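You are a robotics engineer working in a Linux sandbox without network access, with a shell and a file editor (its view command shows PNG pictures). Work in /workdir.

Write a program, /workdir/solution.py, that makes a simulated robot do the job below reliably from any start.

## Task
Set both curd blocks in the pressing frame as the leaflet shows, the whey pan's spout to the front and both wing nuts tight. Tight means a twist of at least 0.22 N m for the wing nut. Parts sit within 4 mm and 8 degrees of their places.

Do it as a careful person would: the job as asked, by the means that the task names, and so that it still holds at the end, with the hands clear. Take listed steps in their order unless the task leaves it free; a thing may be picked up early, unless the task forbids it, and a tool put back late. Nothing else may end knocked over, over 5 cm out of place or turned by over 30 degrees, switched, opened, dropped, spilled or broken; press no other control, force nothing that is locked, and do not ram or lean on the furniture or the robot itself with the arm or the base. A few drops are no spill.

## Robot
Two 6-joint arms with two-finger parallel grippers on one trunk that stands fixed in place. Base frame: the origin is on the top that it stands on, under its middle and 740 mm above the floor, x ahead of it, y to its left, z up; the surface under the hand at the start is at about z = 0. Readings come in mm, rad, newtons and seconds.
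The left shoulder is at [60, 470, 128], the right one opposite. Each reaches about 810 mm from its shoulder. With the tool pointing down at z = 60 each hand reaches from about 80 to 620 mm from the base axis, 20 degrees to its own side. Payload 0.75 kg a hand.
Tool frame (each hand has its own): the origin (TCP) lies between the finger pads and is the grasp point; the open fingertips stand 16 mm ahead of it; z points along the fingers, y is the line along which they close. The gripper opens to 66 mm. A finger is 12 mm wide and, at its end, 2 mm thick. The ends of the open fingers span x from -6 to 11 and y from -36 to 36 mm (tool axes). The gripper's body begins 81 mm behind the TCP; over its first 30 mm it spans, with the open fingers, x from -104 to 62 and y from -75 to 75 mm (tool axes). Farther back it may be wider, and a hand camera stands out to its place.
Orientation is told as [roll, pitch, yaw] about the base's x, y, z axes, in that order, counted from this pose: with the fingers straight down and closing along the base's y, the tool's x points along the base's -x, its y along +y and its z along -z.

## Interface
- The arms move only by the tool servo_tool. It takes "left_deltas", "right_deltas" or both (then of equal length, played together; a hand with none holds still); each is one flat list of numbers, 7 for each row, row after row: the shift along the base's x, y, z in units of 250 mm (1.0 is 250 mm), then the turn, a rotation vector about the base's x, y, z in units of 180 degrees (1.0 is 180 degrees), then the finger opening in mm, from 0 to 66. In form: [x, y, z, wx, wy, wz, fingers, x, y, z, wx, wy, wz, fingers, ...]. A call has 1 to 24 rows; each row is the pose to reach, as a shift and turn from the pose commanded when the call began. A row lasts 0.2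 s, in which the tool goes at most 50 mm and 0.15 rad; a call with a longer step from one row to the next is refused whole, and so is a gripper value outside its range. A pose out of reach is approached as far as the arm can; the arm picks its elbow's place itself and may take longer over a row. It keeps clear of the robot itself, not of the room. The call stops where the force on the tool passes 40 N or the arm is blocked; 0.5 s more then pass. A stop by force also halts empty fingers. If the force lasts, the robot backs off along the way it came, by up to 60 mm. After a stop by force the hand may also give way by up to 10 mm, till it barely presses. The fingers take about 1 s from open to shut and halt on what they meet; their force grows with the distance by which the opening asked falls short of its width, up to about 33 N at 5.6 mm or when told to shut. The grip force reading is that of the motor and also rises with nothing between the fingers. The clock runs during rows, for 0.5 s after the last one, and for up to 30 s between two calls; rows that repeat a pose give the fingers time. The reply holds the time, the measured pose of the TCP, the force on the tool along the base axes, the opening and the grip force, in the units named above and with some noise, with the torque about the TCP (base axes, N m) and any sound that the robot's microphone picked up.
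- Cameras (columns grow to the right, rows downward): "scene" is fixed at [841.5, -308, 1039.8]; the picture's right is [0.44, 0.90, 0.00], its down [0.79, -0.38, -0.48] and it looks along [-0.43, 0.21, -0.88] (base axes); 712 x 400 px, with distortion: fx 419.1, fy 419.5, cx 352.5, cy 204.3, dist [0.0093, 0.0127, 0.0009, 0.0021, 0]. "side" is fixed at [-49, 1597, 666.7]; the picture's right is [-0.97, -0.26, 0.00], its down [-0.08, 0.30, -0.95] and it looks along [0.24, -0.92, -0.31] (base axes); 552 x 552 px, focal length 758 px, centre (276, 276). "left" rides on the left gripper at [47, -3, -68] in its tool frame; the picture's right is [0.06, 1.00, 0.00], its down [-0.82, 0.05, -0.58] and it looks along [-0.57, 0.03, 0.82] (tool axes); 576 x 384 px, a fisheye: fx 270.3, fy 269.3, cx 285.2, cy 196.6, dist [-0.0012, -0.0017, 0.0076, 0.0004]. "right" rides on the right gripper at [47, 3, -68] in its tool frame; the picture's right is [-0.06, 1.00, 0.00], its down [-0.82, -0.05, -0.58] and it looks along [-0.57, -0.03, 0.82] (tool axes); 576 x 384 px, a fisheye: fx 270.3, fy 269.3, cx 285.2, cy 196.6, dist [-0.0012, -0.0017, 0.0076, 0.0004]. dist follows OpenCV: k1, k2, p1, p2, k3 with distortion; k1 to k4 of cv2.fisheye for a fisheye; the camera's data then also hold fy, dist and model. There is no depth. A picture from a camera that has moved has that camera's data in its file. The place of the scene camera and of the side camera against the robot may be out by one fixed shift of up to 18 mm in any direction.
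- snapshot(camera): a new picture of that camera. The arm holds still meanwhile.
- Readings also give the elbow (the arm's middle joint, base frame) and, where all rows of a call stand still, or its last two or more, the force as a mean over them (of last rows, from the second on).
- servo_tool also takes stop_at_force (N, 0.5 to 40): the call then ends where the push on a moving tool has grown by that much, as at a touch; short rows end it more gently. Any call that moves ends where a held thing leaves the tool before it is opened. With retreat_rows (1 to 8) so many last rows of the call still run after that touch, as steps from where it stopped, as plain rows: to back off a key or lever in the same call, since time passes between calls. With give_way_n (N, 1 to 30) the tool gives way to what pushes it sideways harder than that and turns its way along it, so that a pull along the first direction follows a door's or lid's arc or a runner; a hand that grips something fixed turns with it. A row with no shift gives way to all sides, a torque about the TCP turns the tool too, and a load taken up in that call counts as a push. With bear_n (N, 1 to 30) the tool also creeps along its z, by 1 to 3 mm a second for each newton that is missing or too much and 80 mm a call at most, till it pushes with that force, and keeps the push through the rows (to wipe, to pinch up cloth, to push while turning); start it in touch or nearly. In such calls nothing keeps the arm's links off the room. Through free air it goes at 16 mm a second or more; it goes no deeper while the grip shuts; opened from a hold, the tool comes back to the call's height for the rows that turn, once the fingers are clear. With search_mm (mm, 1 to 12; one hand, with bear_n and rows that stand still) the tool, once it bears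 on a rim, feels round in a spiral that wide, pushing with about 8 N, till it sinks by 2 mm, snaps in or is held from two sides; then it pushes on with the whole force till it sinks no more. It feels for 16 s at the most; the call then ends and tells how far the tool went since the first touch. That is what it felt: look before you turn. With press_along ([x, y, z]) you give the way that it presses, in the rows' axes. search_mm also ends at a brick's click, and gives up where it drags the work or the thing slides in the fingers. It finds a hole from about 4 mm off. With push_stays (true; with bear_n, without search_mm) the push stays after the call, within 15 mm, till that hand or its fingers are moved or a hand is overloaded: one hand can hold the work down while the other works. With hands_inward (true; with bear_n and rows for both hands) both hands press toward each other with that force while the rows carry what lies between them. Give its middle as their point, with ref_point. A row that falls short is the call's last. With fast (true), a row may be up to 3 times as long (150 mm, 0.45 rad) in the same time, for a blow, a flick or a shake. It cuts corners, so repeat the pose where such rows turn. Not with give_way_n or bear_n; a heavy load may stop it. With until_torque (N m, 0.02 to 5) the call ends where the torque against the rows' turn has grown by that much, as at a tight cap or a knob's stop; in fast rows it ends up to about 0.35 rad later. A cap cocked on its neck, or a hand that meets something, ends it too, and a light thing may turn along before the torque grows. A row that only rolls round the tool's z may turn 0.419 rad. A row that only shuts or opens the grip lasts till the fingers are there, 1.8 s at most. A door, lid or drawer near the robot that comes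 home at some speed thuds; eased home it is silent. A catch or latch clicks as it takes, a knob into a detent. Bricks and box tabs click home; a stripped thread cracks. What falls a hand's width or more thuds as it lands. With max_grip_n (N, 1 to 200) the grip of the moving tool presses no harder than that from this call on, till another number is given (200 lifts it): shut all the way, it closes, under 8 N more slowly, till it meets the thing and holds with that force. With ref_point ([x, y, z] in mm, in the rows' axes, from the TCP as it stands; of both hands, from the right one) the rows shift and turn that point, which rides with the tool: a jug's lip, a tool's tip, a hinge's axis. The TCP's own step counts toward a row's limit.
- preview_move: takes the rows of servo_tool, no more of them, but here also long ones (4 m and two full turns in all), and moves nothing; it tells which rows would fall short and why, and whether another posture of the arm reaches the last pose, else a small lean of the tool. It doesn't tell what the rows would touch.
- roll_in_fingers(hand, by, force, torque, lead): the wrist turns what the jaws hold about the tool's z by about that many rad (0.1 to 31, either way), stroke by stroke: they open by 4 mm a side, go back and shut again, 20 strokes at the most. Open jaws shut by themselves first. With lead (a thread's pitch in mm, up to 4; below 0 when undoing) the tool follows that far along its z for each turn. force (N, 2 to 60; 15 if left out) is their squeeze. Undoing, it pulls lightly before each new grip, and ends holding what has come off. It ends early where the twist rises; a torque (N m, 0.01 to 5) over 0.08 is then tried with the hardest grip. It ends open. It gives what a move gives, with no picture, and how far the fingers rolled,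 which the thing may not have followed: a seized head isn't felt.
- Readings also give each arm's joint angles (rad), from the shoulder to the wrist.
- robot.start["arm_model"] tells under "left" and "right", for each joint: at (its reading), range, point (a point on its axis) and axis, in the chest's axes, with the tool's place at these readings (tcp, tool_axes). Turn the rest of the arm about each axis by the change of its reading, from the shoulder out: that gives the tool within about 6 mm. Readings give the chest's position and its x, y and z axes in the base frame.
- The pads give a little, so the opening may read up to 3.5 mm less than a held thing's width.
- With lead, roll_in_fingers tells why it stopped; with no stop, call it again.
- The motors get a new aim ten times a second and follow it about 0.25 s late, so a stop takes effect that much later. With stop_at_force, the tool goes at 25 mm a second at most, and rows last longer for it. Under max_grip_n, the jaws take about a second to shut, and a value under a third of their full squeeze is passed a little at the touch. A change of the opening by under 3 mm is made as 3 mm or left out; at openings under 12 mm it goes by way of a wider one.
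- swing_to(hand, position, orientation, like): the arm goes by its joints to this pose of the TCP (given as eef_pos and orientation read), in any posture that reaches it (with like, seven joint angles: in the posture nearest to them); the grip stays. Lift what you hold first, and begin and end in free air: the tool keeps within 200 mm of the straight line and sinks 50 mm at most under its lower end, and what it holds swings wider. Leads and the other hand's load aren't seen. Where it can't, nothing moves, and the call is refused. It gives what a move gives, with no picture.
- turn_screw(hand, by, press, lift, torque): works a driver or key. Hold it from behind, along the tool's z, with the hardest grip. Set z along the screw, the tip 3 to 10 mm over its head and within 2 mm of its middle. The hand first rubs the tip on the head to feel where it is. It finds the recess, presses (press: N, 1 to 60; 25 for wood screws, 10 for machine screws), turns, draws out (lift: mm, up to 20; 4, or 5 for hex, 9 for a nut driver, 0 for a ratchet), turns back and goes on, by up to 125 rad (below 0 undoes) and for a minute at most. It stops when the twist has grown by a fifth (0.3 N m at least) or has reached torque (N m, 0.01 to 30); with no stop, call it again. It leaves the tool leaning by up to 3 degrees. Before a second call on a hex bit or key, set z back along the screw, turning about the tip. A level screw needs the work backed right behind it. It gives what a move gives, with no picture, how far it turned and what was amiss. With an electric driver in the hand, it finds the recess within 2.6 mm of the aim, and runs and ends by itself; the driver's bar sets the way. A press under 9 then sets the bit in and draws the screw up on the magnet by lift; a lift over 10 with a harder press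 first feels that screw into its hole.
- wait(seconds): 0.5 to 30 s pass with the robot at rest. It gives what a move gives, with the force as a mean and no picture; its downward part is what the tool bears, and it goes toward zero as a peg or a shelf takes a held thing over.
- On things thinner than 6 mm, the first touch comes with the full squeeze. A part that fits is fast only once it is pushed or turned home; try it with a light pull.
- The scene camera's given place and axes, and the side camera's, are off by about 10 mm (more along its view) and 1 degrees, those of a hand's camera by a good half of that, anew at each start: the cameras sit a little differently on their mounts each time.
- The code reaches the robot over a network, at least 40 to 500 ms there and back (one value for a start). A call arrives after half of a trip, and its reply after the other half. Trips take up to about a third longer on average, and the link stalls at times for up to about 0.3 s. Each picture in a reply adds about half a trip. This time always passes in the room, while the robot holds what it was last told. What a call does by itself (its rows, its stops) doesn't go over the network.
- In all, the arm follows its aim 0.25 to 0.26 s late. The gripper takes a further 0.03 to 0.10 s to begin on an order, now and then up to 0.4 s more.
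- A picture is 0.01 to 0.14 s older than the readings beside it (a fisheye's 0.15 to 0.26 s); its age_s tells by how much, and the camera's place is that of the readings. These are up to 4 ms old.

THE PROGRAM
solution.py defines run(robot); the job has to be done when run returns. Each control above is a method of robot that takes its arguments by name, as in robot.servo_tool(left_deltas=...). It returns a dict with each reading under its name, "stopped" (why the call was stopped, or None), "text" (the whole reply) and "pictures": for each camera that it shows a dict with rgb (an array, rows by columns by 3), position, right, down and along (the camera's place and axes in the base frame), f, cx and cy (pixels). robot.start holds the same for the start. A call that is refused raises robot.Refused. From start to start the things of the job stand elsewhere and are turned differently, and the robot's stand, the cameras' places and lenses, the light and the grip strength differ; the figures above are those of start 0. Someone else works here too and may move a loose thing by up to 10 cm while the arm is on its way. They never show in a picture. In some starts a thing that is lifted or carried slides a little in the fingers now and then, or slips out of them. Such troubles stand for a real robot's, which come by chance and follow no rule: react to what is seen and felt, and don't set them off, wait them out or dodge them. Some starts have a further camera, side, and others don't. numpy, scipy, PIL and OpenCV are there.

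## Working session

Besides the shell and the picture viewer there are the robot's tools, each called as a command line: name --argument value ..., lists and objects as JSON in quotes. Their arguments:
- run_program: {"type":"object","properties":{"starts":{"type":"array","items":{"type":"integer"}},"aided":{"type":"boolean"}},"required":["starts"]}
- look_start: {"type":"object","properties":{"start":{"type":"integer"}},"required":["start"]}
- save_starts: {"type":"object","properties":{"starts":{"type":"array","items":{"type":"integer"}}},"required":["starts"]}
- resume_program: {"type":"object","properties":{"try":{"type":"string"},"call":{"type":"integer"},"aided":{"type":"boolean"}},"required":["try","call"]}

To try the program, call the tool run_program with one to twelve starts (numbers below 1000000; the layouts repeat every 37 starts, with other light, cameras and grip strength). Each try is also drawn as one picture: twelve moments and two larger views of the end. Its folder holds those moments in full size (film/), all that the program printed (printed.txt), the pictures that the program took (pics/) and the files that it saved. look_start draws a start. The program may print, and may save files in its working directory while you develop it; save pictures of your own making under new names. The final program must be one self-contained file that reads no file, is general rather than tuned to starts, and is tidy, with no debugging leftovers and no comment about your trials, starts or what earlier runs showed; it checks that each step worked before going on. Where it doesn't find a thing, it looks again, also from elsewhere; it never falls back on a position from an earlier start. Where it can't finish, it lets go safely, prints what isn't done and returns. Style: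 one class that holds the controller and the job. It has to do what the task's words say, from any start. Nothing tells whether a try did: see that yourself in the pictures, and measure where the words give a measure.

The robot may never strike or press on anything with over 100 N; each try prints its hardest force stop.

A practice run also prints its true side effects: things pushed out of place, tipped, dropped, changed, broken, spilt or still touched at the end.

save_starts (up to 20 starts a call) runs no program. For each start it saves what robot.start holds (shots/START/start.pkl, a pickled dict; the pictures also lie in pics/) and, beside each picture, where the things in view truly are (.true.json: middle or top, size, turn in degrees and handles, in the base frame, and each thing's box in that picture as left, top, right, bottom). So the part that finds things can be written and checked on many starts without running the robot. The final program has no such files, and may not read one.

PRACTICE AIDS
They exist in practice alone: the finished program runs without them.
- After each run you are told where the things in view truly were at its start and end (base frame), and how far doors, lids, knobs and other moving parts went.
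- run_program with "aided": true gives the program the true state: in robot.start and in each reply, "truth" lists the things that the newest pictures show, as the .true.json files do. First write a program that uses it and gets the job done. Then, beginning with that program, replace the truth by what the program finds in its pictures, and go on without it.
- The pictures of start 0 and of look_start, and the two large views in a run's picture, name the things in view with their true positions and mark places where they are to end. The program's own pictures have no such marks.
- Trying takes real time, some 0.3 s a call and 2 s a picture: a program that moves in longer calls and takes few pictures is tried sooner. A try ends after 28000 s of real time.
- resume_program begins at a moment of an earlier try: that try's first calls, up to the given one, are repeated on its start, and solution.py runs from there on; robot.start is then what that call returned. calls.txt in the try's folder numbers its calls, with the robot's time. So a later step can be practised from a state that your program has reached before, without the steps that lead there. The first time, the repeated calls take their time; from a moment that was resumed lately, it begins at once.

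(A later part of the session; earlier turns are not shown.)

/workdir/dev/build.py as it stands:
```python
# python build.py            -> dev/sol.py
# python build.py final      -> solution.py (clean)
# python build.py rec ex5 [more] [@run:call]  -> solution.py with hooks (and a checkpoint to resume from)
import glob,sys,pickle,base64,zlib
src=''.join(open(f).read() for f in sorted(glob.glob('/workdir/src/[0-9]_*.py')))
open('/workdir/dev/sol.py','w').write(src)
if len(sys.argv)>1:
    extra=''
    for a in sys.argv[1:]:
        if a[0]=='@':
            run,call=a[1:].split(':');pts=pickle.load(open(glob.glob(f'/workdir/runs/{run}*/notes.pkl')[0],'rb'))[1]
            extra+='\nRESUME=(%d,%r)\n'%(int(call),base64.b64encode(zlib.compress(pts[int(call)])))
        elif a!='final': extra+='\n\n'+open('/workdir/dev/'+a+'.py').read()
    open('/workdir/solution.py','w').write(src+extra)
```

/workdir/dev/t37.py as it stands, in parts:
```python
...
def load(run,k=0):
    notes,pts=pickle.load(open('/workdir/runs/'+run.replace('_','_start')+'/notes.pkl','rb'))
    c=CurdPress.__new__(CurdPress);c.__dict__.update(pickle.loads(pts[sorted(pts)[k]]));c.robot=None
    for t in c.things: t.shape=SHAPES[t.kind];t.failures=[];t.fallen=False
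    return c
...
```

```bash
cd /workdir; awk '$2>225 && $2<400' runs/044_start77/calls.txt | awk '{printf "%s:%s:%s ", $1,$2,substr($4,1,4)}'; echo; ls runs/044_start77/film; cat dev/tile.py; cat dev/ex5.py | head -50; cat dev/rec.py
```

```text
119:225.8:serv 120:226.0:snap 121:232.2:serv 122:232.5:snap 123:237.4:serv 124:237.7:snap 125:239.3:swin 126:241.4:serv 127:241.7:snap 128:243.8:serv 129:244.1:snap 130:247.1:serv 131:247.3:snap 132:249.4:serv 133:250.6:serv 134:253.6:serv 135:253.9:snap 136:261.0:serv 137:263.0:serv 138:263.3:snap 139:266.5:serv 140:266.8:snap 141:271.3:serv 142:272.9:serv 143:274.6:serv 144:277.2:serv 145:277.5:snap 146:284.6:serv 147:287.1:serv 148:287.4:snap 149:293.5:serv 150:295.2:serv 151:295.5:snap 152:298.0:serv 153:298.2:snap 154:300.6:serv 155:300.9:snap 156:302.5:serv 157:305.4:serv 158:305.6:snap 159:311.7:serv 160:312.9:serv 161:318.6:serv 162:319.6:serv 163:319.8:snap 164:324.1:serv 165:324.4:snap 166:326.2:serv 167:327.8:serv 168:330.4:serv 169:331.9:serv 170:333.8:serv 171:336.4:serv 172:336.6:snap 173:342.9:serv 174:344.4:serv 175:344.8:snap 176:349.4:serv 177:349.6:snap 178:352.5:serv 179:352.8:snap 180:355.0:serv 181:355.2:snap 182:357.4:serv 183:357.7:snap 184:359.9:serv 185:360.2:snap 186:362.4:serv 187:362.6:snap 188:364.8:serv 189:365.1:snap 190:367.3:serv 191:367.5:snap 192:370.5:serv 193:370.8:snap 194:373.6:serv 195:373.8:snap 196:375.9:serv 197:377.5:serv 198:379.1:serv 199:380.5:serv 200:383.5:serv 201:383.8:snap 202:393.7:serv 203:397.7:serv 204:398.0:snap 
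00_0s.png
01_51s.png
02_107s.png
03_178s.png
04_285s.png
05_440s.png
06_622s.png
07_806s.png
08_1006s.png
09_1241s.png
10_1525s.png
11_1829s.png
import cv2,glob,numpy as np,sys
# tile.py out cols scale flip files...
out,cols,sc,flip=sys.argv[1],int(sys.argv[2]),float(sys.argv[3]),int(sys.argv[4]); fs=sys.argv[5:]
ims=[]
for f in fs:
    im=cv2.imread(f)
    if flip: im=im[::-1,::-1]
    im=cv2.resize(im,None,fx=sc,fy=sc,interpolation=cv2.INTER_CUBIC if sc>1 else cv2.INTER_AREA)
    if ims and im.shape!=ims[0].shape: im=cv2.resize(im,ims[0].shape[1::-1])
    cv2.putText(im,f.split('/')[-1][:-4],(3,14),0,0.5,(0,255,255),1); ims.append(im)
while len(ims)%cols: ims.append(ims[0]*0)
cv2.imwrite(out,np.vstack([np.hstack(ims[r:r+cols]) for r in range(0,len(ims),cols)]))
import time as _time
np.set_printoptions(precision=1,suppress=True,linewidth=200)
LINES=[]
def say(*a): LINES.append(' '.join(str(x) for x in a))
NOTES=[]
def both(*a): say(*a)
def note(t): NOTES.append(t)
class Dev(CurdPress):
    k=0;first=0;cur=None
    def n(s): return s.first+len(s.robot.log)-1
    def survey(s):
        if not s.first: super().survey();both(s.n(),'frame',s.pose_of(s.frame)[:2,3],'%.0f'%np.degrees(heading(s.pose_of(s.frame))))
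    def look(s,arm,watched=None,elsewhere=None):
        shot=super().look(arm,watched,elsewhere);s.mark(shot,watched);return shot
    def mark(s,shot,watched):
        s.robot.notes[s.n()]=dict(state=s.state.copy(),poses=[(t.kind,s.pose_of(t)) for t in s.known()],cam=s.pose_of(shot.arm.camera),tool=s.pose_of(shot.arm),
            out=[(o.item.kind,o.support,s.linearise(shot,o)[0].astype(np.float32),o.found.astype(np.float32),o.normals.astype(np.float32),o.score.astype(np.float32)) for o in shot.seen.values()])
        txt='';w=watched or (s.cur and s.cur.thing)
        if w:
            txt='%s sup %.2f'%(w.kind,s.support(shot,w))
            if s.cur and s.cur.thing is w:
                T=inverse(s.seat_pose(s.cur.seat))@s.pose_of(w);txt+=' rel %s lean %.1f yaw %.1f'%(T[:3,3],np.degrees(lean(T)),np.degrees(wrapped(heading(T),np.pi)))
                if s.cur.arm.load: d=difference(s.local_pose(w),inverse(s.cur.arm.grip.tool));txt+=' inhand %s %s'%(-d[:3],-np.degrees(d[3:]))
        tr=[t for t in s.robot.log[-1][2].get('truth',()) if w and w.kind=='bar' and t['name']=='pressing bar']
        if tr:
            c0=s.pose_of(s.frame)[:2,3];c0=np.array([220,-90])+50*np.round((c0-(220,-90))/50);txt='ERR %s '%((inverse(s.pose_of(s.frame))@s.pose_of(w))[:3,3]+(0,0,9)-(np.array(tr[0]['centre'])-(*c0,0)))+txt
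        say('  ',s.n(),'look',shot.arm.side[0],txt,'|',' '.join('%s%.0f'%(o.item.kind[:2],o.support*100) for o in shot.seen.values()))
    def try_patch(s,shot,thing,spots):
        old=None if thing.base is None else s.pose_of(thing)[:3,3];r=super().try_patch(shot,thing,spots)
        if r and old is not None: (both if s.cur else say)(s.n(),'refound',thing.kind,old,'->',s.pose_of(thing)[:3,3],'lean %.0f'%np.degrees(lean(s.pose_of(thing))))
        return r
    def glide(s,arm,goal,pace=12,**k):
        r=super().glide(arm,goal,pace,**k);d=difference(s.pose_of(arm),goal)
        say('  ',s.n(),'glide err',d[:3],np.degrees(d[3:]),'F',arm.force,'w',arm.opening,r or '');return r
    def roll(s,arm,angle,opening,*a,**k):
        r=super().roll(arm,angle,opening,*a,**k)
        say('  ',s.n(),'roll q6 %.3f'%arm.joints[5],a,'tool',(inverse(s.pose_of(s.frame))@s.pose_of(arm))[:3,3],'F',arm.force,'T %.2f %.2f %.2f'%tuple(arm.torque),'w',arm.opening,r);return r
    def take_readings(s,rep):
        super().take_readings(rep)
        ex=[l for l in rep.get('text','').split('\n') if not l.startswith(('left_','right_','chest','clock','left joints allow','right joints allow','stops so far'))]
        if ex: (say if 'torque grew' in str(ex) else both)(s.n(),'TEXT',' / '.join(ex)[:330])
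    def set_fingers(s,arm,opening,**k):
        r=super().set_fingers(arm,opening,**k);say('  ',s.n(),'fingers',opening,'->',arm.opening,'F',arm.force);return r
    def take(s,plan):
        s.cur=plan;say(s.n(),'TAKE',plan.thing.kind,plan.arm.side,'tilt %.0f cost %.1f'%(np.degrees(lean(plan.grip.tool@DOWNWARD)),plan.cost),'relay' if plan.seat.on is None else '','lean %.0f to %.0f'%(np.degrees(lean(s.pose_of(plan.thing))),np.degrees(lean(plan.seat.place))),s.pose_of(plan.thing)[:3,3])
        r=super().take(plan)
        if not r: both(s.n(),'take failed',plan.thing.kind)
        return r
    def put(s,plan):
        s.cur=plan;say(s.n(),'PUT',(plan.arm.leads[1:3]*1e3).ravel());r=super().put(plan)
import pickle, traceback
class Recorder:
    def __init__(s,robot): s.r=robot;s.start=robot.start;s.Refused=robot.Refused;s.log=[('start',{},robot.start)]
    def __getattr__(s,name):
        def call(**kw):
            rep=getattr(s.r,name)(**kw);s.log.append((name,kw,rep));return rep
        return call
    def save(s):
        for n,kw,rep in s.log:
            for c,p in list(rep.get('pictures',{}).items()):
                if 'rgb' in p: rep['pictures'][c]={**p,'rgb':cv2.imencode('.png',p['rgb'])[1]}
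        pickle.dump(s.log,open('log.pkl','wb'))
```

```bash
cd /workdir; P=runs/044_start77/pics; fs=""; for n in 120 127 131 135 138 140 145 148 155 158 163 165; do fs="$fs $(ls $P/${n}_*.png)"; done; python dev/tile.py tmp/v1.png 3 0.8 1 $fs; tail -n +50 dev/ex5.py
```

```text
        s.cur=plan;say(s.n(),'PUT',(plan.arm.leads[1:3]*1e3).ravel());r=super().put(plan)
        if not r: both(s.n(),'put failed',plan.thing.kind)
        return r
    def release(s,arm,seat):
        k=arm.load.kind;r=super().release(arm,seat)
        if not r: both(s.n(),'not seated',k)
        return r
    def catch_thread(s,plan):
        r=super().catch_thread(plan)
        if not r: both(s.n(),'not caught')
        return r
    def stroke(s,arm,step):
        r=super().stroke(arm,step)
        if r: both(s.n(),'tight',arm.side,'gap %.1f'%(s.local_pose(s.nut)[2,3]-BAR_TOP))
        return r
    def shows_curd(s,shot,seat):
        r=super().shows_curd(shot,seat);shot.seen={};say('  ',s.n(),'shows curd',r);return r
    def lose(s,thing): both(s.n(),'LOST',thing.kind,s.pose_of(thing)[:3,3]);super().lose(thing)
    def install(s,kind,*a,**k):
        s.k+=1
        if s.k<=len(s.installed): return s.installed[s.k-1]
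        s.checkpoint(kind);return super().install(kind,*a,**k)
    def tighten(s,nut):
        if nut.tight and not all(t.tight for t in s.things if t.kind=='nut'): return
        s.checkpoint('tighten');s.nut=nut;s.cur=Record(thing=nut,arm=nut.arm,seat=Record(on=s.frame,place=shift(0,np.sign(nut.base[1,3])*STUD_Y,STUD_TOP-3)));return super().tighten(nut)
    def sinks_home(s,plan):
        r=super().sinks_home(plan)
        if not r: both(s.n(),'held up',plan.thing.kind)
        return r
    def checkpoint(s,tag):
        d={k:v for k,v in s.__dict__.items() if k not in('robot','cur','k','first')};s.robot.points[s.n()]=pickle.dumps(d);say(s.n(),'CHECKPOINT',tag)
RESUME=None
def make(r):
    if RESUME is None: return Dev(r)
    import base64,zlib
    c=Dev.__new__(Dev);c.__dict__.update(pickle.loads(zlib.decompress(base64.b64decode(RESUME[1]))));c.robot=r;c.first=RESUME[0]
    for t in c.things: t.shape=SHAPES[t.kind];t.tight=bool(getattr(t,'tight',0))
    if 'upgrade' in globals(): upgrade(c)
    return c
def run(robot):
    r=Recorder(robot);r.notes={};r.points={};c=make(r);t0=_time.process_time()
    try: c.run()
    except Exception: print(traceback.format_exc()[-400:]);say(traceback.format_exc())
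    c.checkpoint('end');print('calls',c.n(),'cpu %.0f'%(_time.process_time()-t0),len(c.installed),sum(t.tight for t in c.things))
    open('trace.txt','w').write('\n'.join(LINES));pickle.dump((r.notes,r.points),open('notes.pkl','wb'));r.save()ls: cannot access 'runs/044_start77/pics/120_*.png': No such file or directory
ls: cannot access 'runs/044_start77/pics/127_*.png': No such file or directory
ls: cannot access 'runs/044_start77/pics/131_*.png': No such file or directory
ls: cannot access 'runs/044_start77/pics/135_*.png': No such file or directory
ls: cannot access 'runs/044_start77/pics/138_*.png': No such file or directory
ls: cannot access 'runs/044_start77/pics/145_*.png': No such file or directory
ls: cannot access 'runs/044_start77/pics/155_*.png': No such file or directory
ls: cannot access 'runs/044_start77/pics/163_*.png': No such file or directory
```

View /workdir/tmp/v1.png

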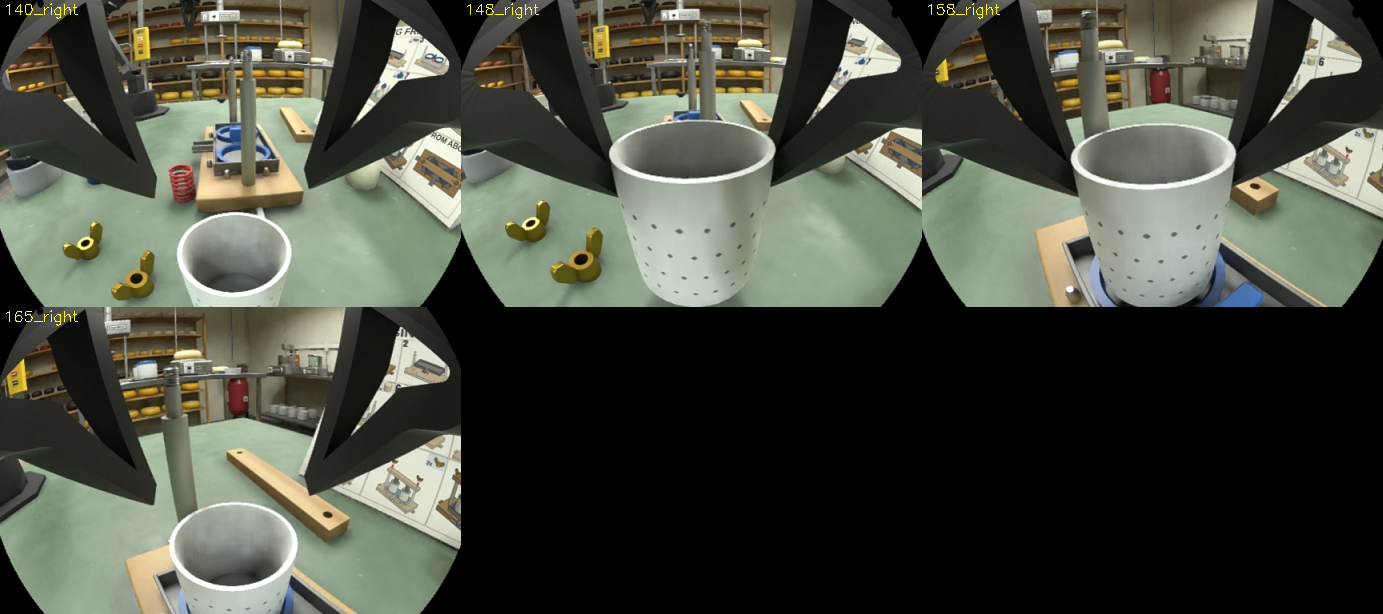

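```bash
cd /workdir; P=runs/044_start77/pics; ls $P/*.png | xargs -n1 basename | sed 's/.png//' | awk -F_ '$1>165 && $1<330' | tr '\n' ' '; fs=$(ls $P/*.png | awk -F/ '{split($NF,a,"_"); if (a[1]>165 && a[1]<235) print}'); python dev/tile.py tmp/v1.png 5 0.5 1 $fs
```

```text
168_right 171_right 176_right 180_right 183_right 185_right 188_right 191_right 197_left 199_left 207_left 210_left 212_left 214_left 217_left 219_left 221_left 223_left 225_left 227_left 229_left 231_left 238_left 242_right 244_right 249_right 252_right 254_right 256_right 258_right 261_right 266_left 268_left 278_left 280_left 282_left 284_left 286_left 291_left 295_right 297_right 304_right 309_right 311_right 313_right 315_right 317_right 319_right 321_right 324_right 326_right 328_right 
```

View /workdir/tmp/v1.png

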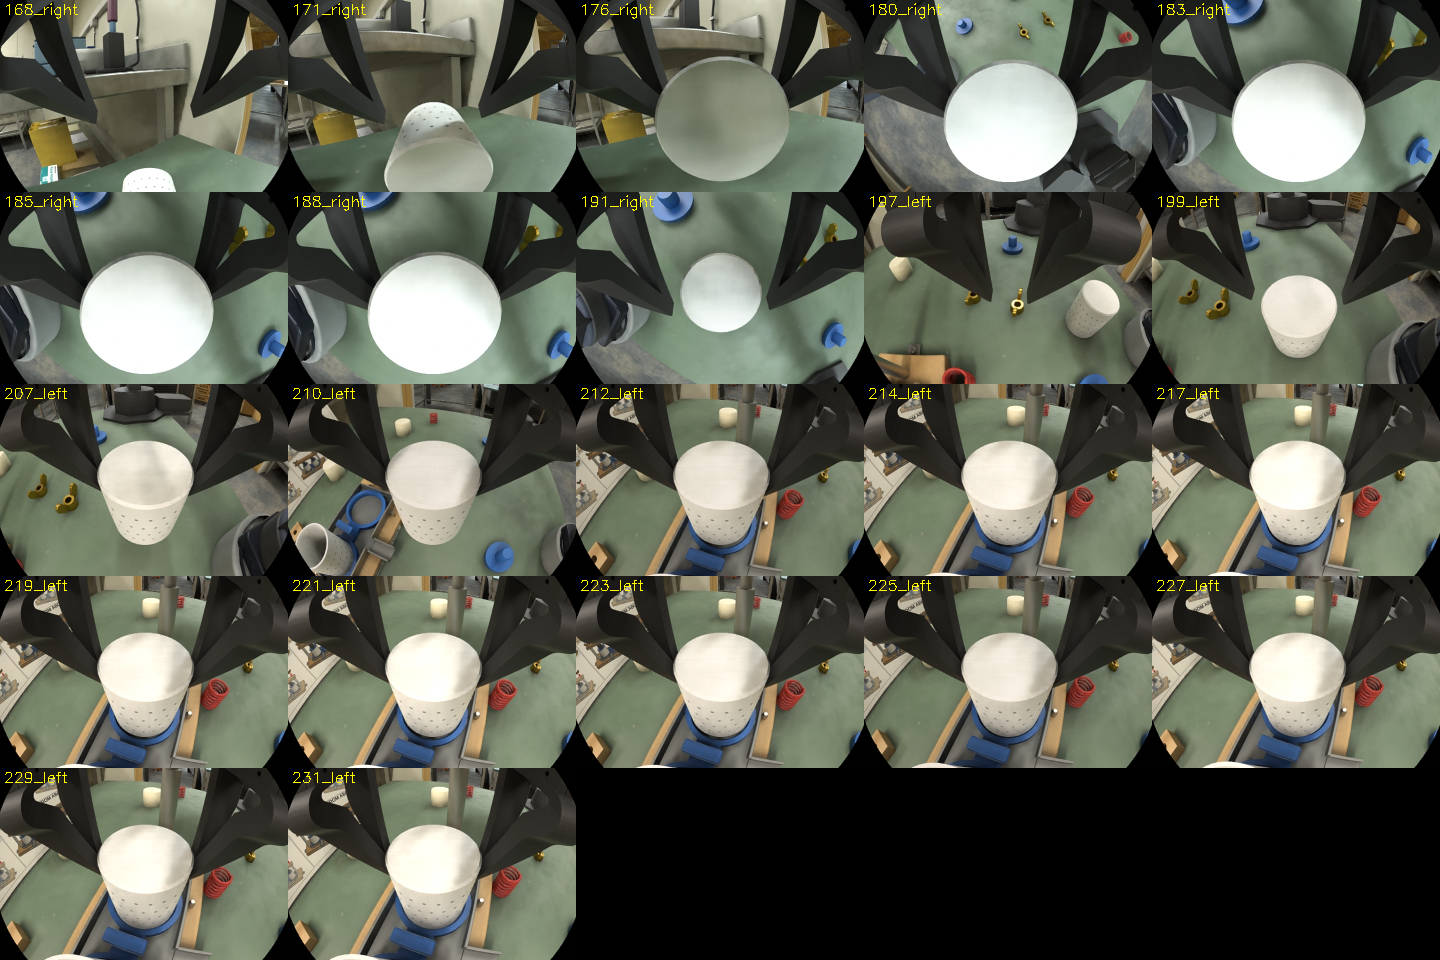

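```bash
cd /workdir; P=runs/044_start77/pics; cat $P/168_right.json; echo; for f in $(ls $P/*.json | awk -F/ '{split($NF,a,"_"); if (a[1]>0 && a[1]<200) print}'); do python - "$f" <<'E'
import json,sys,numpy as np
d=json.load(open(sys.argv[1]));print(sys.argv[1].split('/')[-1],np.round(d['position']),np.round(d['along'],2),{k:v for k,v in d.items() if k in('clock','time','age_s')})
E
done | awk 'NR<16 || NR>42'; python dev/tile.py tmp/v1.png 3 0.8 1 $P/168_right.png $P/171_right.png $P/176_right.png $P/165_right.png $P/011_right.png $P/014_right.png
```

```text
{"position": [588.4, -302.4, 161.9], "right": [0.5718, 0.8203, 0.0071], "down": [0.117, -0.0902, 0.9891], "along": [0.812, -0.5647, -0.1476], "f": 270.3, "cx": 285.2, "cy": 196.6, "fy": 269.3, "dist": [-0.0012, -0.0017, 0.0076, 0.0004], "model": "fisheye", "age_s": 0.195}
003_left.json [327. 336. 367.] [ 0.38 -0.14 -0.92] {'age_s': 0.182}
007_right.json [ 324. -337.  365.] [ 0.37  0.14 -0.92] {'age_s': 0.195}
011_right.json [ 325. -338.  366.] [ 0.37  0.14 -0.92] {'age_s': 0.213}
014_right.json [ 322. -528.  367.] [ 0.37 -0.15 -0.92] {'age_s': 0.193}
016_right.json [ 181. -406.  370.] [ 0.37  0.13 -0.92] {'age_s': 0.201}
019_right.json [ 129. -234.  367.] [ 0.17  0.35 -0.92] {'age_s': 0.192}
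022_right.json [ 264. -217.  367.] [ 0.29  0.26 -0.92] {'age_s': 0.221}
026_left.json [260. 213. 366.] [ 0.28 -0.3  -0.91] {'age_s': 0.191}
030_left.json [120. 226. 365.] [ 0.19 -0.34 -0.92] {'age_s': 0.183}
033_left.json [181. 402. 366.] [ 0.38 -0.12 -0.92] {'age_s': 0.173}
035_left.json [323. 517. 368.] [ 0.37  0.15 -0.92] {'age_s': 0.199}
038_left.json [327. 336. 368.] [ 0.38 -0.09 -0.92] {'age_s': 0.174}
040_left.json [352. 383. 172.] [ 0.02 -0.64 -0.77] {'age_s': 0.191}
043_left.json [351. 382. 113.] [ 0.01 -0.64 -0.76] {'age_s': 0.193}
049_left.json [354. 382. 116.] [ 0.03 -0.65 -0.76] {'age_s': 0.193}
142_right.json [ 340. -264.  121.] [ 0.    0.91 -0.42] {'age_s': 0.222}
148_right.json [ 341. -263.  123.] [ 0.01  0.91 -0.42] {'age_s': 0.193}
150_right.json [441.  40. 174.] [ 0.53  0.84 -0.12] {'age_s': 0.218}
152_right.json [329.  42. 141.] [ 0.49  0.77 -0.4 ] {'age_s': 0.193}
156_right.json [333.  43. 135.] [ 0.49  0.78 -0.39] {'age_s': 0.219}
158_right.json [333.  42. 132.] [ 0.49  0.78 -0.39] {'age_s': 0.201}
160_right.json [331.  42. 121.] [ 0.49  0.78 -0.4 ] {'age_s': 0.208}
165_right.json [332.  41. 161.] [ 0.49  0.78 -0.39] {'age_s': 0.203}
168_right.json [ 588. -302.  162.] [ 0.81 -0.56 -0.15] {'age_s': 0.195}
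171_right.json [ 589. -300.   88.] [ 0.81 -0.56 -0.15] {'age_s': 0.213}
176_right.json [ 590. -300.   84.] [ 0.82 -0.56 -0.15] {'age_s': 0.217}
180_right.json [ 110. -210.  344.] [-0.14  0.02 -0.99] {'age_s': 0.193}
183_right.json [126. -72. 135.] [-0.07 -0.16 -0.98] {'age_s': 0.205}
185_right.json [124. -74. 127.] [-0.07 -0.15 -0.99] {'age_s': 0.211}
188_right.json [124. -74. 122.] [-0.07 -0.16 -0.98] {'age_s': 0.207}
191_right.json [124. -74. 162.] [-0.07 -0.15 -0.99] {'age_s': 0.198}
197_left.json [240. -37. 179.] [-0.12 -0.64 -0.76] {'age_s': 0.169}
199_left.json [122. -39. 149.] [-0.12 -0.64 -0.76] {'age_s': 0.196}
```

View /workdir/tmp/v1.png

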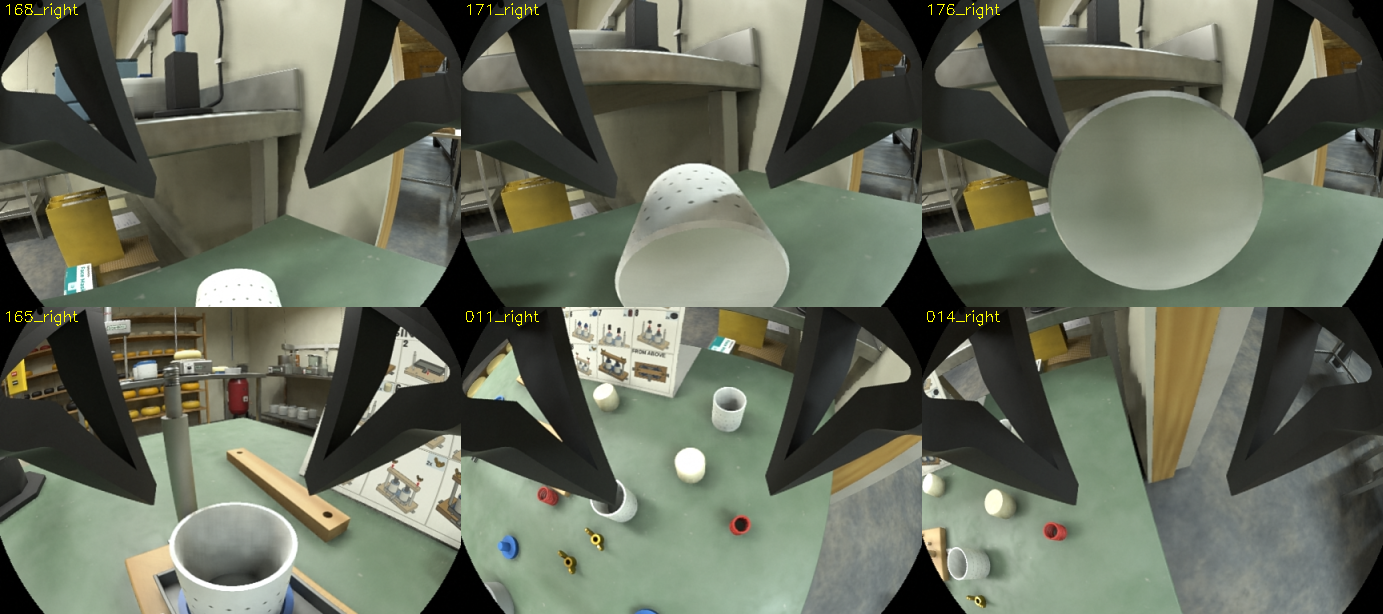

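```bash
cd /workdir; P=runs/044_start77/pics; fs=$(ls $P/*.png | awk -F/ '{split($NF,a,"_"); if (a[1]>100 && a[1]<142) print}'); echo $fs | sed 's#runs/044_start77/pics/##g'; python dev/tile.py tmp/v1.png 4 0.62 1 $fs
```

```text
102_left.png 104_left.png 107_left.png 109_left.png 116_left.png 121_right.png 124_right.png 132_right.png 137_right.png 140_right.png
```

View /workdir/tmp/v1.png

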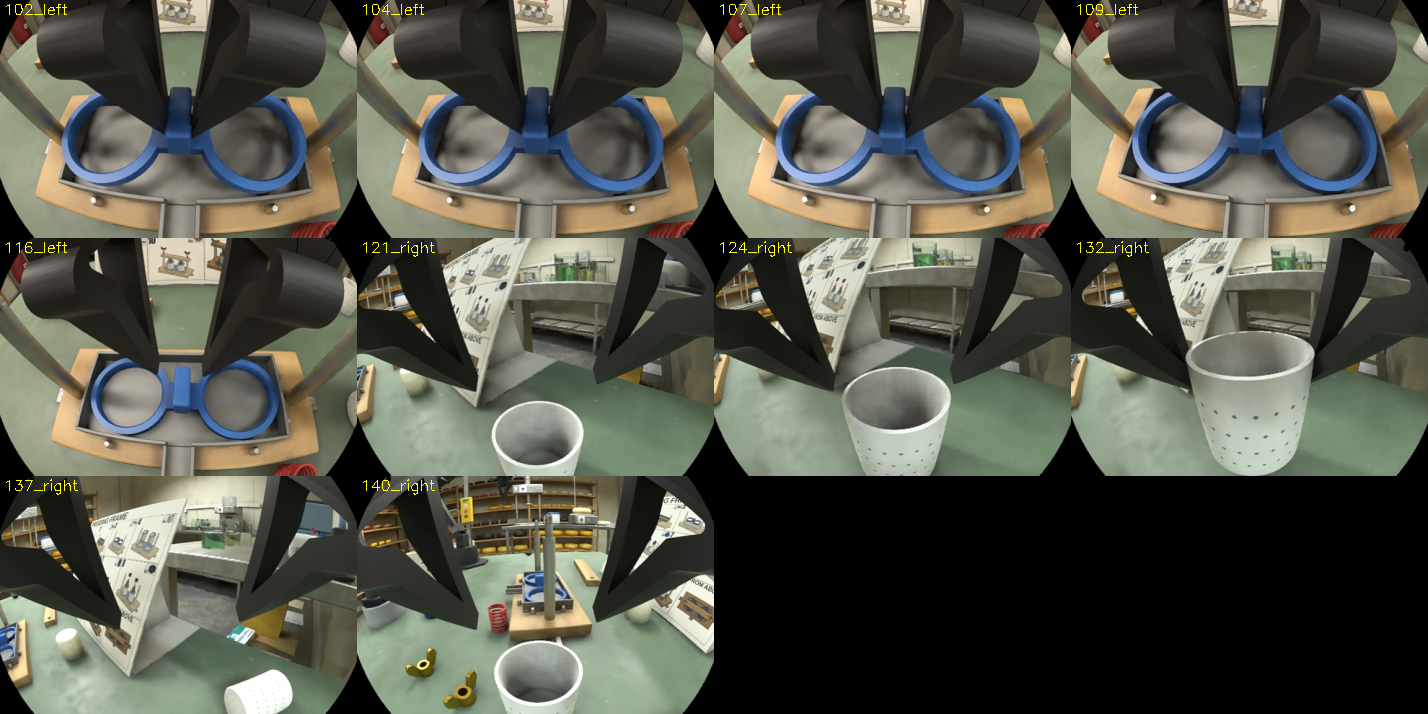

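```bash
cd /workdir; cp solution.py tmp/final_v7.py; cd dev; python build.py rec ex5; cat tr.sh; cat viz.py; cat rp.py | head -40; cat edit.py; ls ../runs | sed 's/_start.*//' | uniq -c | tr '\n' ' '; df -h /workdir | tail -1
```

```text
#!/bin/bash
# tr.sh run_start from to [width]
awk -v a=$2 -v b=$3 '{n=$1+0} n>=a&&n<=b' /workdir/runs/${1/_/_start}/trace.txt | sed 's/stops so far: [^/]*//; s/  */ /g; s/\[ /[/g; s/ \]/]/g' | grep -v 'TEXT *$' | cut -c1-${4:-150}
from sol import *
import pickle,time
np.set_printoptions(precision=2,suppress=True,linewidth=190)
KIND={'whey pan':'pan','mould guide':'guide','baby mould':'mould','curd block':'curd','mould follower':'follower','press spring':'spring','spring pad':'pad','pressing bar':'bar','wing nut':'nut','leaflet':'leaflet'}
def save(n,im): cv2.imwrite('/workdir/tmp/'+n+'.png',np.ascontiguousarray(im[:,:,::-1]) if im.ndim==3 else im)
def tile(ims,cols):
    ims=list(ims)
    while len(ims)%cols: ims.append(ims[0]*0)
    return np.vstack([np.hstack(ims[r:r+cols]) for r in range(0,len(ims),cols)])
PAL=np.array([(0,110,0),(220,160,80),(130,130,130),(0,0,255),(255,255,255),(255,255,120),(255,0,0),(60,0,60),(255,120,0),(0,0,0),(0,0,0)],np.float32)
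def classes(shot): return np.clip(np.einsum('khw,kc->hwc',shot.likely/shot.likely.sum(0),PAL),0,255).astype(np.uint8)
def draw(c,shot,outlines=None,sc=1,base=None,flip=True):
    im=(shot.lens['rgb'] if base is None else base).copy()
    m=cv2.resize(shot.open.astype(np.uint8),im.shape[1::-1],interpolation=cv2.INTER_NEAREST);im[(m==0),0]=np.minimum(im[m==0,0].astype(int)+35,255)
    if sc!=1: im=cv2.resize(im,None,fx=sc,fy=sc,interpolation=cv2.INTER_CUBIC)
    outlines=list(shot.seen.values()) if outlines is None else outlines;T=[]
    for o in outlines:
        if o.item.kind!='arm' and o.item.base is None: continue
        px=c.linearise(shot,o)[0];miss=((px-o.found)*o.normals).sum(1)
        for u,w,d in zip(px,o.score,miss): cv2.circle(im,tuple(int(x) for x in((u+.5)*sc-.5)*8),7,(255,0,0) if w<.25 else (0,255,0) if abs(d)<1 else (255,0,255),-1,cv2.LINE_AA,3)
        T.append((px.mean(0)*sc,'%s %.2f'%(o.item.kind[:2],o.support)))
    H,W=im.shape[:2]
    if flip: im=np.ascontiguousarray(im[::-1,::-1])
    for u,t in T: cv2.putText(im,t,(int(W-u[0])+10,int(H-u[1])-10) if flip else (int(u[0]),int(u[1])),0,.4,(255,255,0),1)
    return im
def errors(c,truth):
    out=[]
    for t in c.known():
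        T=c.pose_of(t);m=carry(T,t.shape.middle);tr=[np.array(x['centre']) for x in truth if KIND.get(x['name'])==t.kind]
        e=min((m-x for x in tr),key=np.linalg.norm) if tr else m
        out.append('%s(%.0f,%.0f)'%(t.kind[:3],e[0],e[1]))
    return ' '.join(out)
def readlog(run):
    log=pickle.load(open(f'/workdir/runs/{run}/log.pkl','rb'))
    return log
def unpack(rep):
    rep=dict(rep)
    if rep.get('pictures'): rep['pictures']={c:({**p,'rgb':cv2.imdecode(p['rgb'],1)} if 'rgb' in p and p['rgb'].ndim<3 else p) for c,p in rep['pictures'].items()}
    return rep
class Fake:
    class Refused(Exception): pass
    def __init__(s,start): s.start=start
    def snapshot(s,camera): return s.rep
def true_pose(t):
    k=KIND[t['name']];T=shift(*t['centre'][:2],t['foot_top_z'][0])@turn(Z_AXIS,np.radians(t['yaw']+90))
    return k,T@shift(17) if k=='pan' else T
SURV=['011_start1']+['012_start%d'%i for i in(2,3,6,7,8,9,10)]
# tolerant replay of a recorded run from one of its checkpoints
from viz import *
import glob,sys
class Stop(Exception): pass
class Player:
    class Refused(Exception): pass
    def __init__(s,log,i,stop): s.log,s.i,s.stop=log,i,stop;s.last=next(r for n,k,r in log[i::-1] if n!='snapshot');s.c=None
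    def snapshot(s,camera):
        while s.log[s.i+1][0]!='snapshot': s.i+=1;s.last=s.log[s.i][2];s.c.take_readings(s.last)
        s.i+=1
        if s.i>s.stop: raise Stop
        return unpack(s.log[s.i][2])
    def move(s,**k):
        if s.i+1>s.stop: raise Stop
        if s.log[s.i+1][0]!='snapshot': s.i+=1;s.last=s.log[s.i][2]
        return s.last
    servo_tool=swing_to=move
def points(run): return pickle.load(open('/workdir/runs/'+run.replace('_','_start')+'/notes.pkl','rb'))[1]
def restore(run,call,stop=10**6,cls=CurdPress):
    d=run.replace('_','_start');log=readlog(d);pts=points(run)
    c=cls.__new__(cls);c.__dict__.update(pickle.loads(pts[call]));c.robot=Player(log,call,stop);c.robot.c=c
    for t in c.things: t.shape=SHAPES[t.kind]
    return c
def trace(run): return open('/workdir/runs/'+run.replace('_','_start')+'/trace.txt').read().split('\n')
def marks(run,kind): return [int(l.split()[0]) for l in trace(run) if l.endswith('CHECKPOINT '+kind)]
def seat_args(c,kind):
    I=c.installed;k=sum(t.kind==kind for t in I);of=lambda n:[t for t in I if t.kind==n]
    if kind=='pan': return c.frame,shift(z=20)
    if kind=='guide': return I[0],shift(z=4)
    if kind=='mould': return I[1],shift(y=(RING_Y,-RING_Y)[k])
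    if kind=='curd': return of('mould')[k],shift(z=4)
    if kind=='follower': return of('mould')[k],shift(z=50)
    if kind=='spring': return of('follower')[k],shift(z=12)
    if kind=='pad': return of('spring')[k],shift(z=32)
    if kind=='bar': return c.frame,shift(z=SHOULDER_Z)
    return c.frame,shift(0,SIDES[k]*STUD_Y,STUD_TOP-3)
def sub(f,a,b,n=1):
    f=f if f.startswith('/') else '/workdir/src/'+f+('' if f.endswith('.py') else '.py')
    s=open(f).read();assert s.count(a)>=1,(f,a);open(f,'w').write(s.replace(a,b) if n==0 else s.replace(a,b,n))
      1 002       1 004       1 005       1 006       2 007       1 008       1 009       1 010       1 011       7 012       1 013       2 014       1 015       1 016       3 017       1 018      12 019       1 020       1 021      12 022      12 023       1 024       1 025       1 026       1 027       1 028       1 029      12 030      12 031       1 032       1 033       1 034      12 035       1 036       1 037      12 038      12 039       3 040       4 041       6 042       6 043      12 044 /dev/vda        252G   18G   64G  22% /
```

run_program --starts '[77,81]'

```text
start 77: the program ran to its end; ended at 1761 s after 813 calls; force stops 0; side effects: none; picture: runs/045_start77/film.png
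truly, at the start (base frame, mm): whey pan middle [296.0, 330.0, 9.0], turned -88.0 degrees; mould guide middle [420.0, 353.0, 15.0], turned -96.0 degrees; baby mould middle [577.0, -303.0, 33.0], turned -125.0 degrees; curd block middle [534.0, -45.0, 23.0], turned -97.0 degrees; mould follower middle [143.0, 17.0, 18.0], turned 113.0 degrees; press spring middle [292.0, -40.0, 20.0], turned -175.0 degrees; spring pad middle [67.0, 299.0, 9.0], turned -68.0 degrees; baby mould middle [343.0, -185.0, 33.0], turned 179.0 degrees; curd block middle [449.0, -275.0, 23.0], turned -110.0 degrees; mould follower middle [173.0, -307.0, 18.0], turned 145.0 degrees; press spring middle [381.0, -384.0, 20.0], turned 165.0 degrees; spring pad middle [355.0, 585.0, 9.0], turned -72.0 degrees; pressing bar middle [527.0, 242.0, 9.0], turned -99.0 degrees; wing nut middle [204.0, -138.0, 13.0], turned -117.0 degrees; wing nut middle [269.0, -171.0, 13.0], turned -114.0 degrees
truly, at the end (base frame, mm): whey pan middle [354.0, 60.0, 29.0], turned -90.0 degrees; mould guide middle [371.0, 61.0, 39.0], turned -89.0 degrees; baby mould middle [370.0, 108.0, 57.0], turned -109.0 degrees; curd block middle [372.0, 13.0, 51.0], turned -167.0 degrees; mould follower middle [370.0, 107.0, 92.0], turned 145.0 degrees; press spring middle [370.0, 108.0, 106.0], turned -40.0 degrees; spring pad middle [370.0, 108.0, 127.0], turned -39.0 degrees; baby mould middle [370.0, 12.0, 57.0], turned -42.0 degrees; curd block middle [369.0, 109.0, 51.0], turned -38.0 degrees; mould follower middle [371.0, 13.0, 92.0], turned 116.0 degrees; press spring middle [370.0, 14.0, 106.0], turned 62.0 degrees; spring pad middle [370.0, 14.0, 127.0], turned -116.0 degrees; pressing bar middle [371.0, 61.0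, 146.0], turned -90.0 degrees; wing nut middle [370.0, -48.0, 167.0], turned -20.0 degrees; wing nut middle [139.0, -120.0, 10.0], turned 132.0 degrees
Not done, as the nut does not go into its seat. Not in place: nut. Wing nuts not tight: 1.
calls 813 cpu 151 14 1

start 81: the program ran to its end; ended at 1392 s after 790 calls; force stops 0; side effects: none; picture: runs/045_start81/film.png
truly, at the start (base frame, mm): whey pan middle [165.0, 218.0, 9.0], turned -108.0 degrees; mould guide middle [480.0, 265.0, 15.0], turned -83.0 degrees; baby mould middle [473.0, -523.0, 33.0], turned -3.0 degrees; curd block middle [460.0, -246.0, 23.0], turned 106.0 degrees; mould follower middle [127.0, -21.0, 18.0], turned 119.0 degrees; press spring middle [270.0, -450.0, 20.0], turned 77.0 degrees; spring pad middle [365.0, 310.0, 9.0], turned 26.0 degrees; baby mould middle [491.0, -433.0, 33.0], turned -25.0 degrees; curd block middle [518.0, -342.0, 23.0], turned 168.0 degrees; mould follower middle [280.0, -234.0, 18.0], turned -3.0 degrees; press spring middle [465.0, -180.0, 20.0], turned 35.0 degrees; spring pad middle [407.0, 409.0, 9.0], turned -32.0 degrees; pressing bar middle [471.0, 23.0, 9.0], turned -87.0 degrees; wing nut middle [192.0, -228.0, 13.0], turned -87.0 degrees; wing nut middle [259.0, -388.0, 13.0], turned -82.0 degrees; leaflet middle [677.0, -12.0, 133.0], turned -87.0 degrees
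truly, at the end (base frame, mm): whey pan middle [353.0, -39.0, 29.0], turned -90.0 degrees; mould guide middle [370.0, -40.0, 39.0], turned 91.0 degrees; baby mould middle [370.0, 8.0, 57.0], turned 56.0 degrees; curd block middle [371.0, 9.0, 51.0], turned 139.0 degrees; mould follower middle [371.0, -87.0, 92.0], turned 57.0 degrees; press spring middle [370.0, 8.0, 106.0], turned 91.0 degrees; spring pad middle [370.0, 9.0, 127.0], turned 26.0 degrees; baby mould middle [371.0, -88.0, 57.0], turned -11.0 degrees; curd block middle [372.0, -89.0, 51.0], turned -169.0 degrees; mould follower middle [371.0, 7.0, 92.0], turned 11.0 degrees; press spring middle [370.0, -87.0, 106.0], turned 46.0 degrees; spring pad middle [370.0, -87.0, 127.0], turned 102.0 degrees; pressing bar middle [370.0, -40.0, 146.0], turned -90.0 degrees; wing nut middle [370.0, -148.0, 167.0], turned 9.0 degrees; wing nut middle [370.0, 68.0, 167.0], turned 91.0 degrees
calls 790 cpu 95 15 2
```

```bash
cd /workdir/dev; grep -v "look\|glide\|fingers\|roll q6\|PUT" ../runs/045_start77/trace.txt | sed 's/stops so far: [^/]*//; s/  */ /g' | grep -v 'TEXT *$' | cut -c1-190 | grep -v "torque grew"; echo; grep -v "look\|glide\|fingers\|roll q6\|PUT" ../runs/045_start81/trace.txt | sed 's/stops so far: [^/]*//; s/  */ /g' | grep -v 'TEXT *$' | cut -c1-150 | grep -v "torque grew\|CHECKP"
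```

```text
28 frame [374.2 59.4] 0
28 CHECKPOINT pan
28 TAKE pan left tilt 8 cost 1.3 lean 0 to 0 [316.7 330.2 0. ]
51 CHECKPOINT guide
51 TAKE guide left tilt 0 cost 0.1 lean 0 to 0 [422.8 352.4 0.1]
85 CHECKPOINT mould
85 TAKE mould right tilt 32 cost 1.0 lean 0 to 0 [ 582.1 -303.9 0. ]
114 CHECKPOINT mould
114 TAKE mould right tilt 32 cost 1.3 lean 0 to 0 [ 348.1 -186. 0. ]
118 refound mould [ 348.2 -185.7 0. ] -> [ 310.7 -250.2 0. ] lean 0
118 take failed mould
118 TAKE mould right tilt 40 cost 1.7 lean 0 to 0 [ 310.7 -250.2 0. ]
146 CHECKPOINT curd
146 TAKE curd right tilt 0 cost 0.0 relay lean 0 to 0 [ 454.5 -274.6 -0. ]
167 TAKE curd left tilt 0 cost 1.0 lean 0 to 0 [229.9 0.3 -0. ]
 189 shows curd True
189 CHECKPOINT curd
189 TAKE curd right tilt 32 cost 2.7 lean 0 to 0 [538.6 -43.9 0.1]
 214 shows curd True
214 CHECKPOINT follower
214 TAKE follower left tilt 0 cost 0.4 lean 0 to 0 [146. 17.8 0.1]
236 CHECKPOINT follower
236 TAKE follower right tilt 16 cost 1.4 lean 0 to 0 [ 178.1 -306.4 0. ]
267 CHECKPOINT spring
267 TAKE spring left tilt 8 cost 0.6 lean 0 to 0 [297.1 -38.8 -0. ]
296 CHECKPOINT spring
296 TAKE spring right tilt 16 cost 0.8 lean 0 to 0 [ 387.4 -382.8 -0.1]
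299 refound pad [357.3 587. 0. ] -> [ 387.6 -383.3 -0. ] lean 0
325 CHECKPOINT pad
325 TAKE pad left tilt 8 cost 0.3 lean 0 to 0 [ 70.4 299.2 -0. ]
355 CHECKPOINT pad
355 TAKE pad right tilt 16 cost 0.7 lean 0 to 0 [ 387.2 -383.6 -0. ]
358 take failed pad
368 refound bar [531.2 244.7 0. ] -> [531.9 243.6 0. ] lean 0
388 refound pad [ 387.3 -383.6 -0. ] -> [356.6 587.6 0. ] lean 0
388 TAKE pad left tilt 16 cost 0.5 lean 0 to 0 [356.6 587.6 0. ]
409 CHECKPOINT bar
409 TAKE bar left tilt 8 cost 0.3 lean 0 to 0 [531. 244.6 0. ]
418 TEXT heard: thud / stopped in row 17 (left hand): the held thing left the tool; the commanded pose is now the measured one
418 LOST bar [425.1 99.6 200.6]
424 refound bar [425. 99.6 0. ] -> [475.8 139.7 0. ] lean 0
424 TAKE bar left tilt 24 cost 2.7 lean 0 to 0 [475.8 139.7 0. ]
470 CHECKPOINT nut
470 TAKE nut right tilt 0 cost 1.4 lean 0 to 0 [ 209.7 -138.1 -0.1]
510 CHECKPOINT tighten
615 tight right gap 0.5
618 CHECKPOINT nut
618 TAKE nut right tilt 0 cost 0.1 relay lean 0 to 0 [ 274.5 -170.7 -0.1]
640 TAKE nut left tilt 0 cost 0.3 lean 0 to 0 [198.5 0.6 -0.1]
653 TEXT stopped in row 9 (left hand): the held thing left the tool; the commanded pose is now the measured one
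653 LOST nut [201.1 -3. 92.4]
660 refound nut [201. -2.7 0. ] -> [ 119.1 -150.5 11.2] lean 100
660 TAKE nut right tilt 108 cost 0.5 relay lean 100 to 100 [ 119.1 -150.5 11.2]
683 TAKE nut right tilt 72 cost 3.6 relay lean 104 to 14 [ 148.6 -110.1 9.2]
688 take failed nut
691 TAKE nut right tilt 108 cost 2.3 relay lean 107 to 107 [ 148.8 -109.9 8.6]
714 LOST nut [205.6 -65.6 14.4]
715 not seated nut
718 refound nut [198.3 -58.1 0. ] -> [208.1 -66.7 11.2] lean 100
718 TAKE nut left tilt 54 cost 2.2 relay lean 100 to 10 [208.1 -66.7 11.2]
723 take failed nut
727 refound nut [208.6 -68. 11.2] -> [208.1 -67.6 11.2] lean 100
727 TAKE nut left tilt 54 cost 2.8 relay lean 100 to 10 [208.1 -67.6 11.2]
733 take failed nut
737 refound nut [208.6 -68.8 11.2] -> [207.8 -68. 11.2] lean 100
737 TAKE nut left tilt 54 cost 3.3 relay lean 100 to 10 [207.8 -68. 11.2]
742 take failed nut
746 refound nut [208.4 -68.5 11.2] -> [208.3 -67.6 11.2] lean 100
746 TAKE nut left tilt 54 cost 3.6 relay lean 100 to 10 [208.3 -67.6 11.2]
749 refound nut [207.8 -66.7 11.2] -> [207.2 -67. 11.2] lean 100
749 take failed nut
749 TAKE nut left tilt 63 cost 2.7 relay lean 100 to 10 [207.2 -67. 11.2]
757 TEXT stopped in row 1 (left hand): the held thing left the tool; the commanded pose is now the measured one
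760 take failed nut
760 TAKE nut left tilt 54 cost 4.1 relay lean 100 to 10 [208.3 -67.8 11.2]
764 take failed nut
767 refound nut [208.3 -67.8 11.2] -> [200.4 -85.7 11.2] lean 100
767 TAKE nut right tilt 108 cost 0.8 relay lean 100 to 100 [200.4 -85.7 11.2]
788 TAKE nut right tilt 63 cost 3.1 relay lean 100 to 10 [ 150.4 -109.6 8.1]
791 take failed nut
791 TAKE nut right tilt 99 cost 1.8 relay lean 101 to 101 [ 151.4 -109. 7.8]
813 CHECKPOINT end

20 refound pan [183.5 228.9 0. ] -> [179. 213.5 0. ] lean 0
20 refound bar [471.5 24.8 0. ] -> [471.8 22.5 -0. ] lean 0
28 frame [371.8 -41.3] 0
28 TAKE pan left tilt 16 cost 2.1 lean 0 to 0 [181. 211.7 0. ]
62 TAKE guide left tilt 24 cost 1.0 lean 0 to 0 [480. 264.8 -0. ]
141 put failed guide
154 TAKE guide left tilt 32 cost 1.4 lean 0 to 0 [200.2 120.4 -0. ]
190 TAKE mould right tilt 16 cost 0.3 lean 0 to 0 [ 474.4 -524.4 0. ]
212 TAKE mould right tilt 8 cost 0.1 lean 0 to 0 [ 492.7 -434.2 -0. ]
236 TAKE curd right tilt 16 cost 1.6 lean 0 to 0 [ 461.6 -247.2 0.1]
 256 shows curd True
256 TAKE curd right tilt 0 cost 1.0 lean 0 to 0 [ 519.6 -343.2 -0. ]
 279 shows curd True
279 TAKE follower right tilt 16 cost 0.7 lean 0 to 0 [ 281. -235.6 0. ]
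304 TAKE follower right tilt 0 cost 0.4 lean 0 to 0 [125.7 -23.4 0.1]
326 TAKE spring right tilt 16 cost 0.4 lean 0 to 0 [ 270.6 -452.7 -0. ]
349 TAKE spring right tilt 0 cost 0.1 lean 0 to 0 [ 465.8 -181.2 -0.3]
376 TAKE pad left tilt 16 cost 0.5 lean 0 to 0 [364.1 309.1 0. ]
409 TAKE pad left tilt 32 cost 1.3 lean 0 to 0 [406.1 407.6 -0. ]
433 TAKE bar left tilt 32 cost 2.9 lean 0 to 0 [470.9 22.4 0.1]
484 TAKE nut right tilt 0 cost 0.1 lean 0 to 0 [ 192.2 -231. -0.1]
609 tight right gap 0.1
612 TAKE nut right tilt 0 cost 0.1 relay lean 0 to 0 [ 259.2 -390.7 -0. ]
634 TAKE nut left tilt 0 cost 0.5 lean 0 to 0 [199.6 -0.6 0. ]
766 tight left gap -0.2
786 tight right gap -0.2
```

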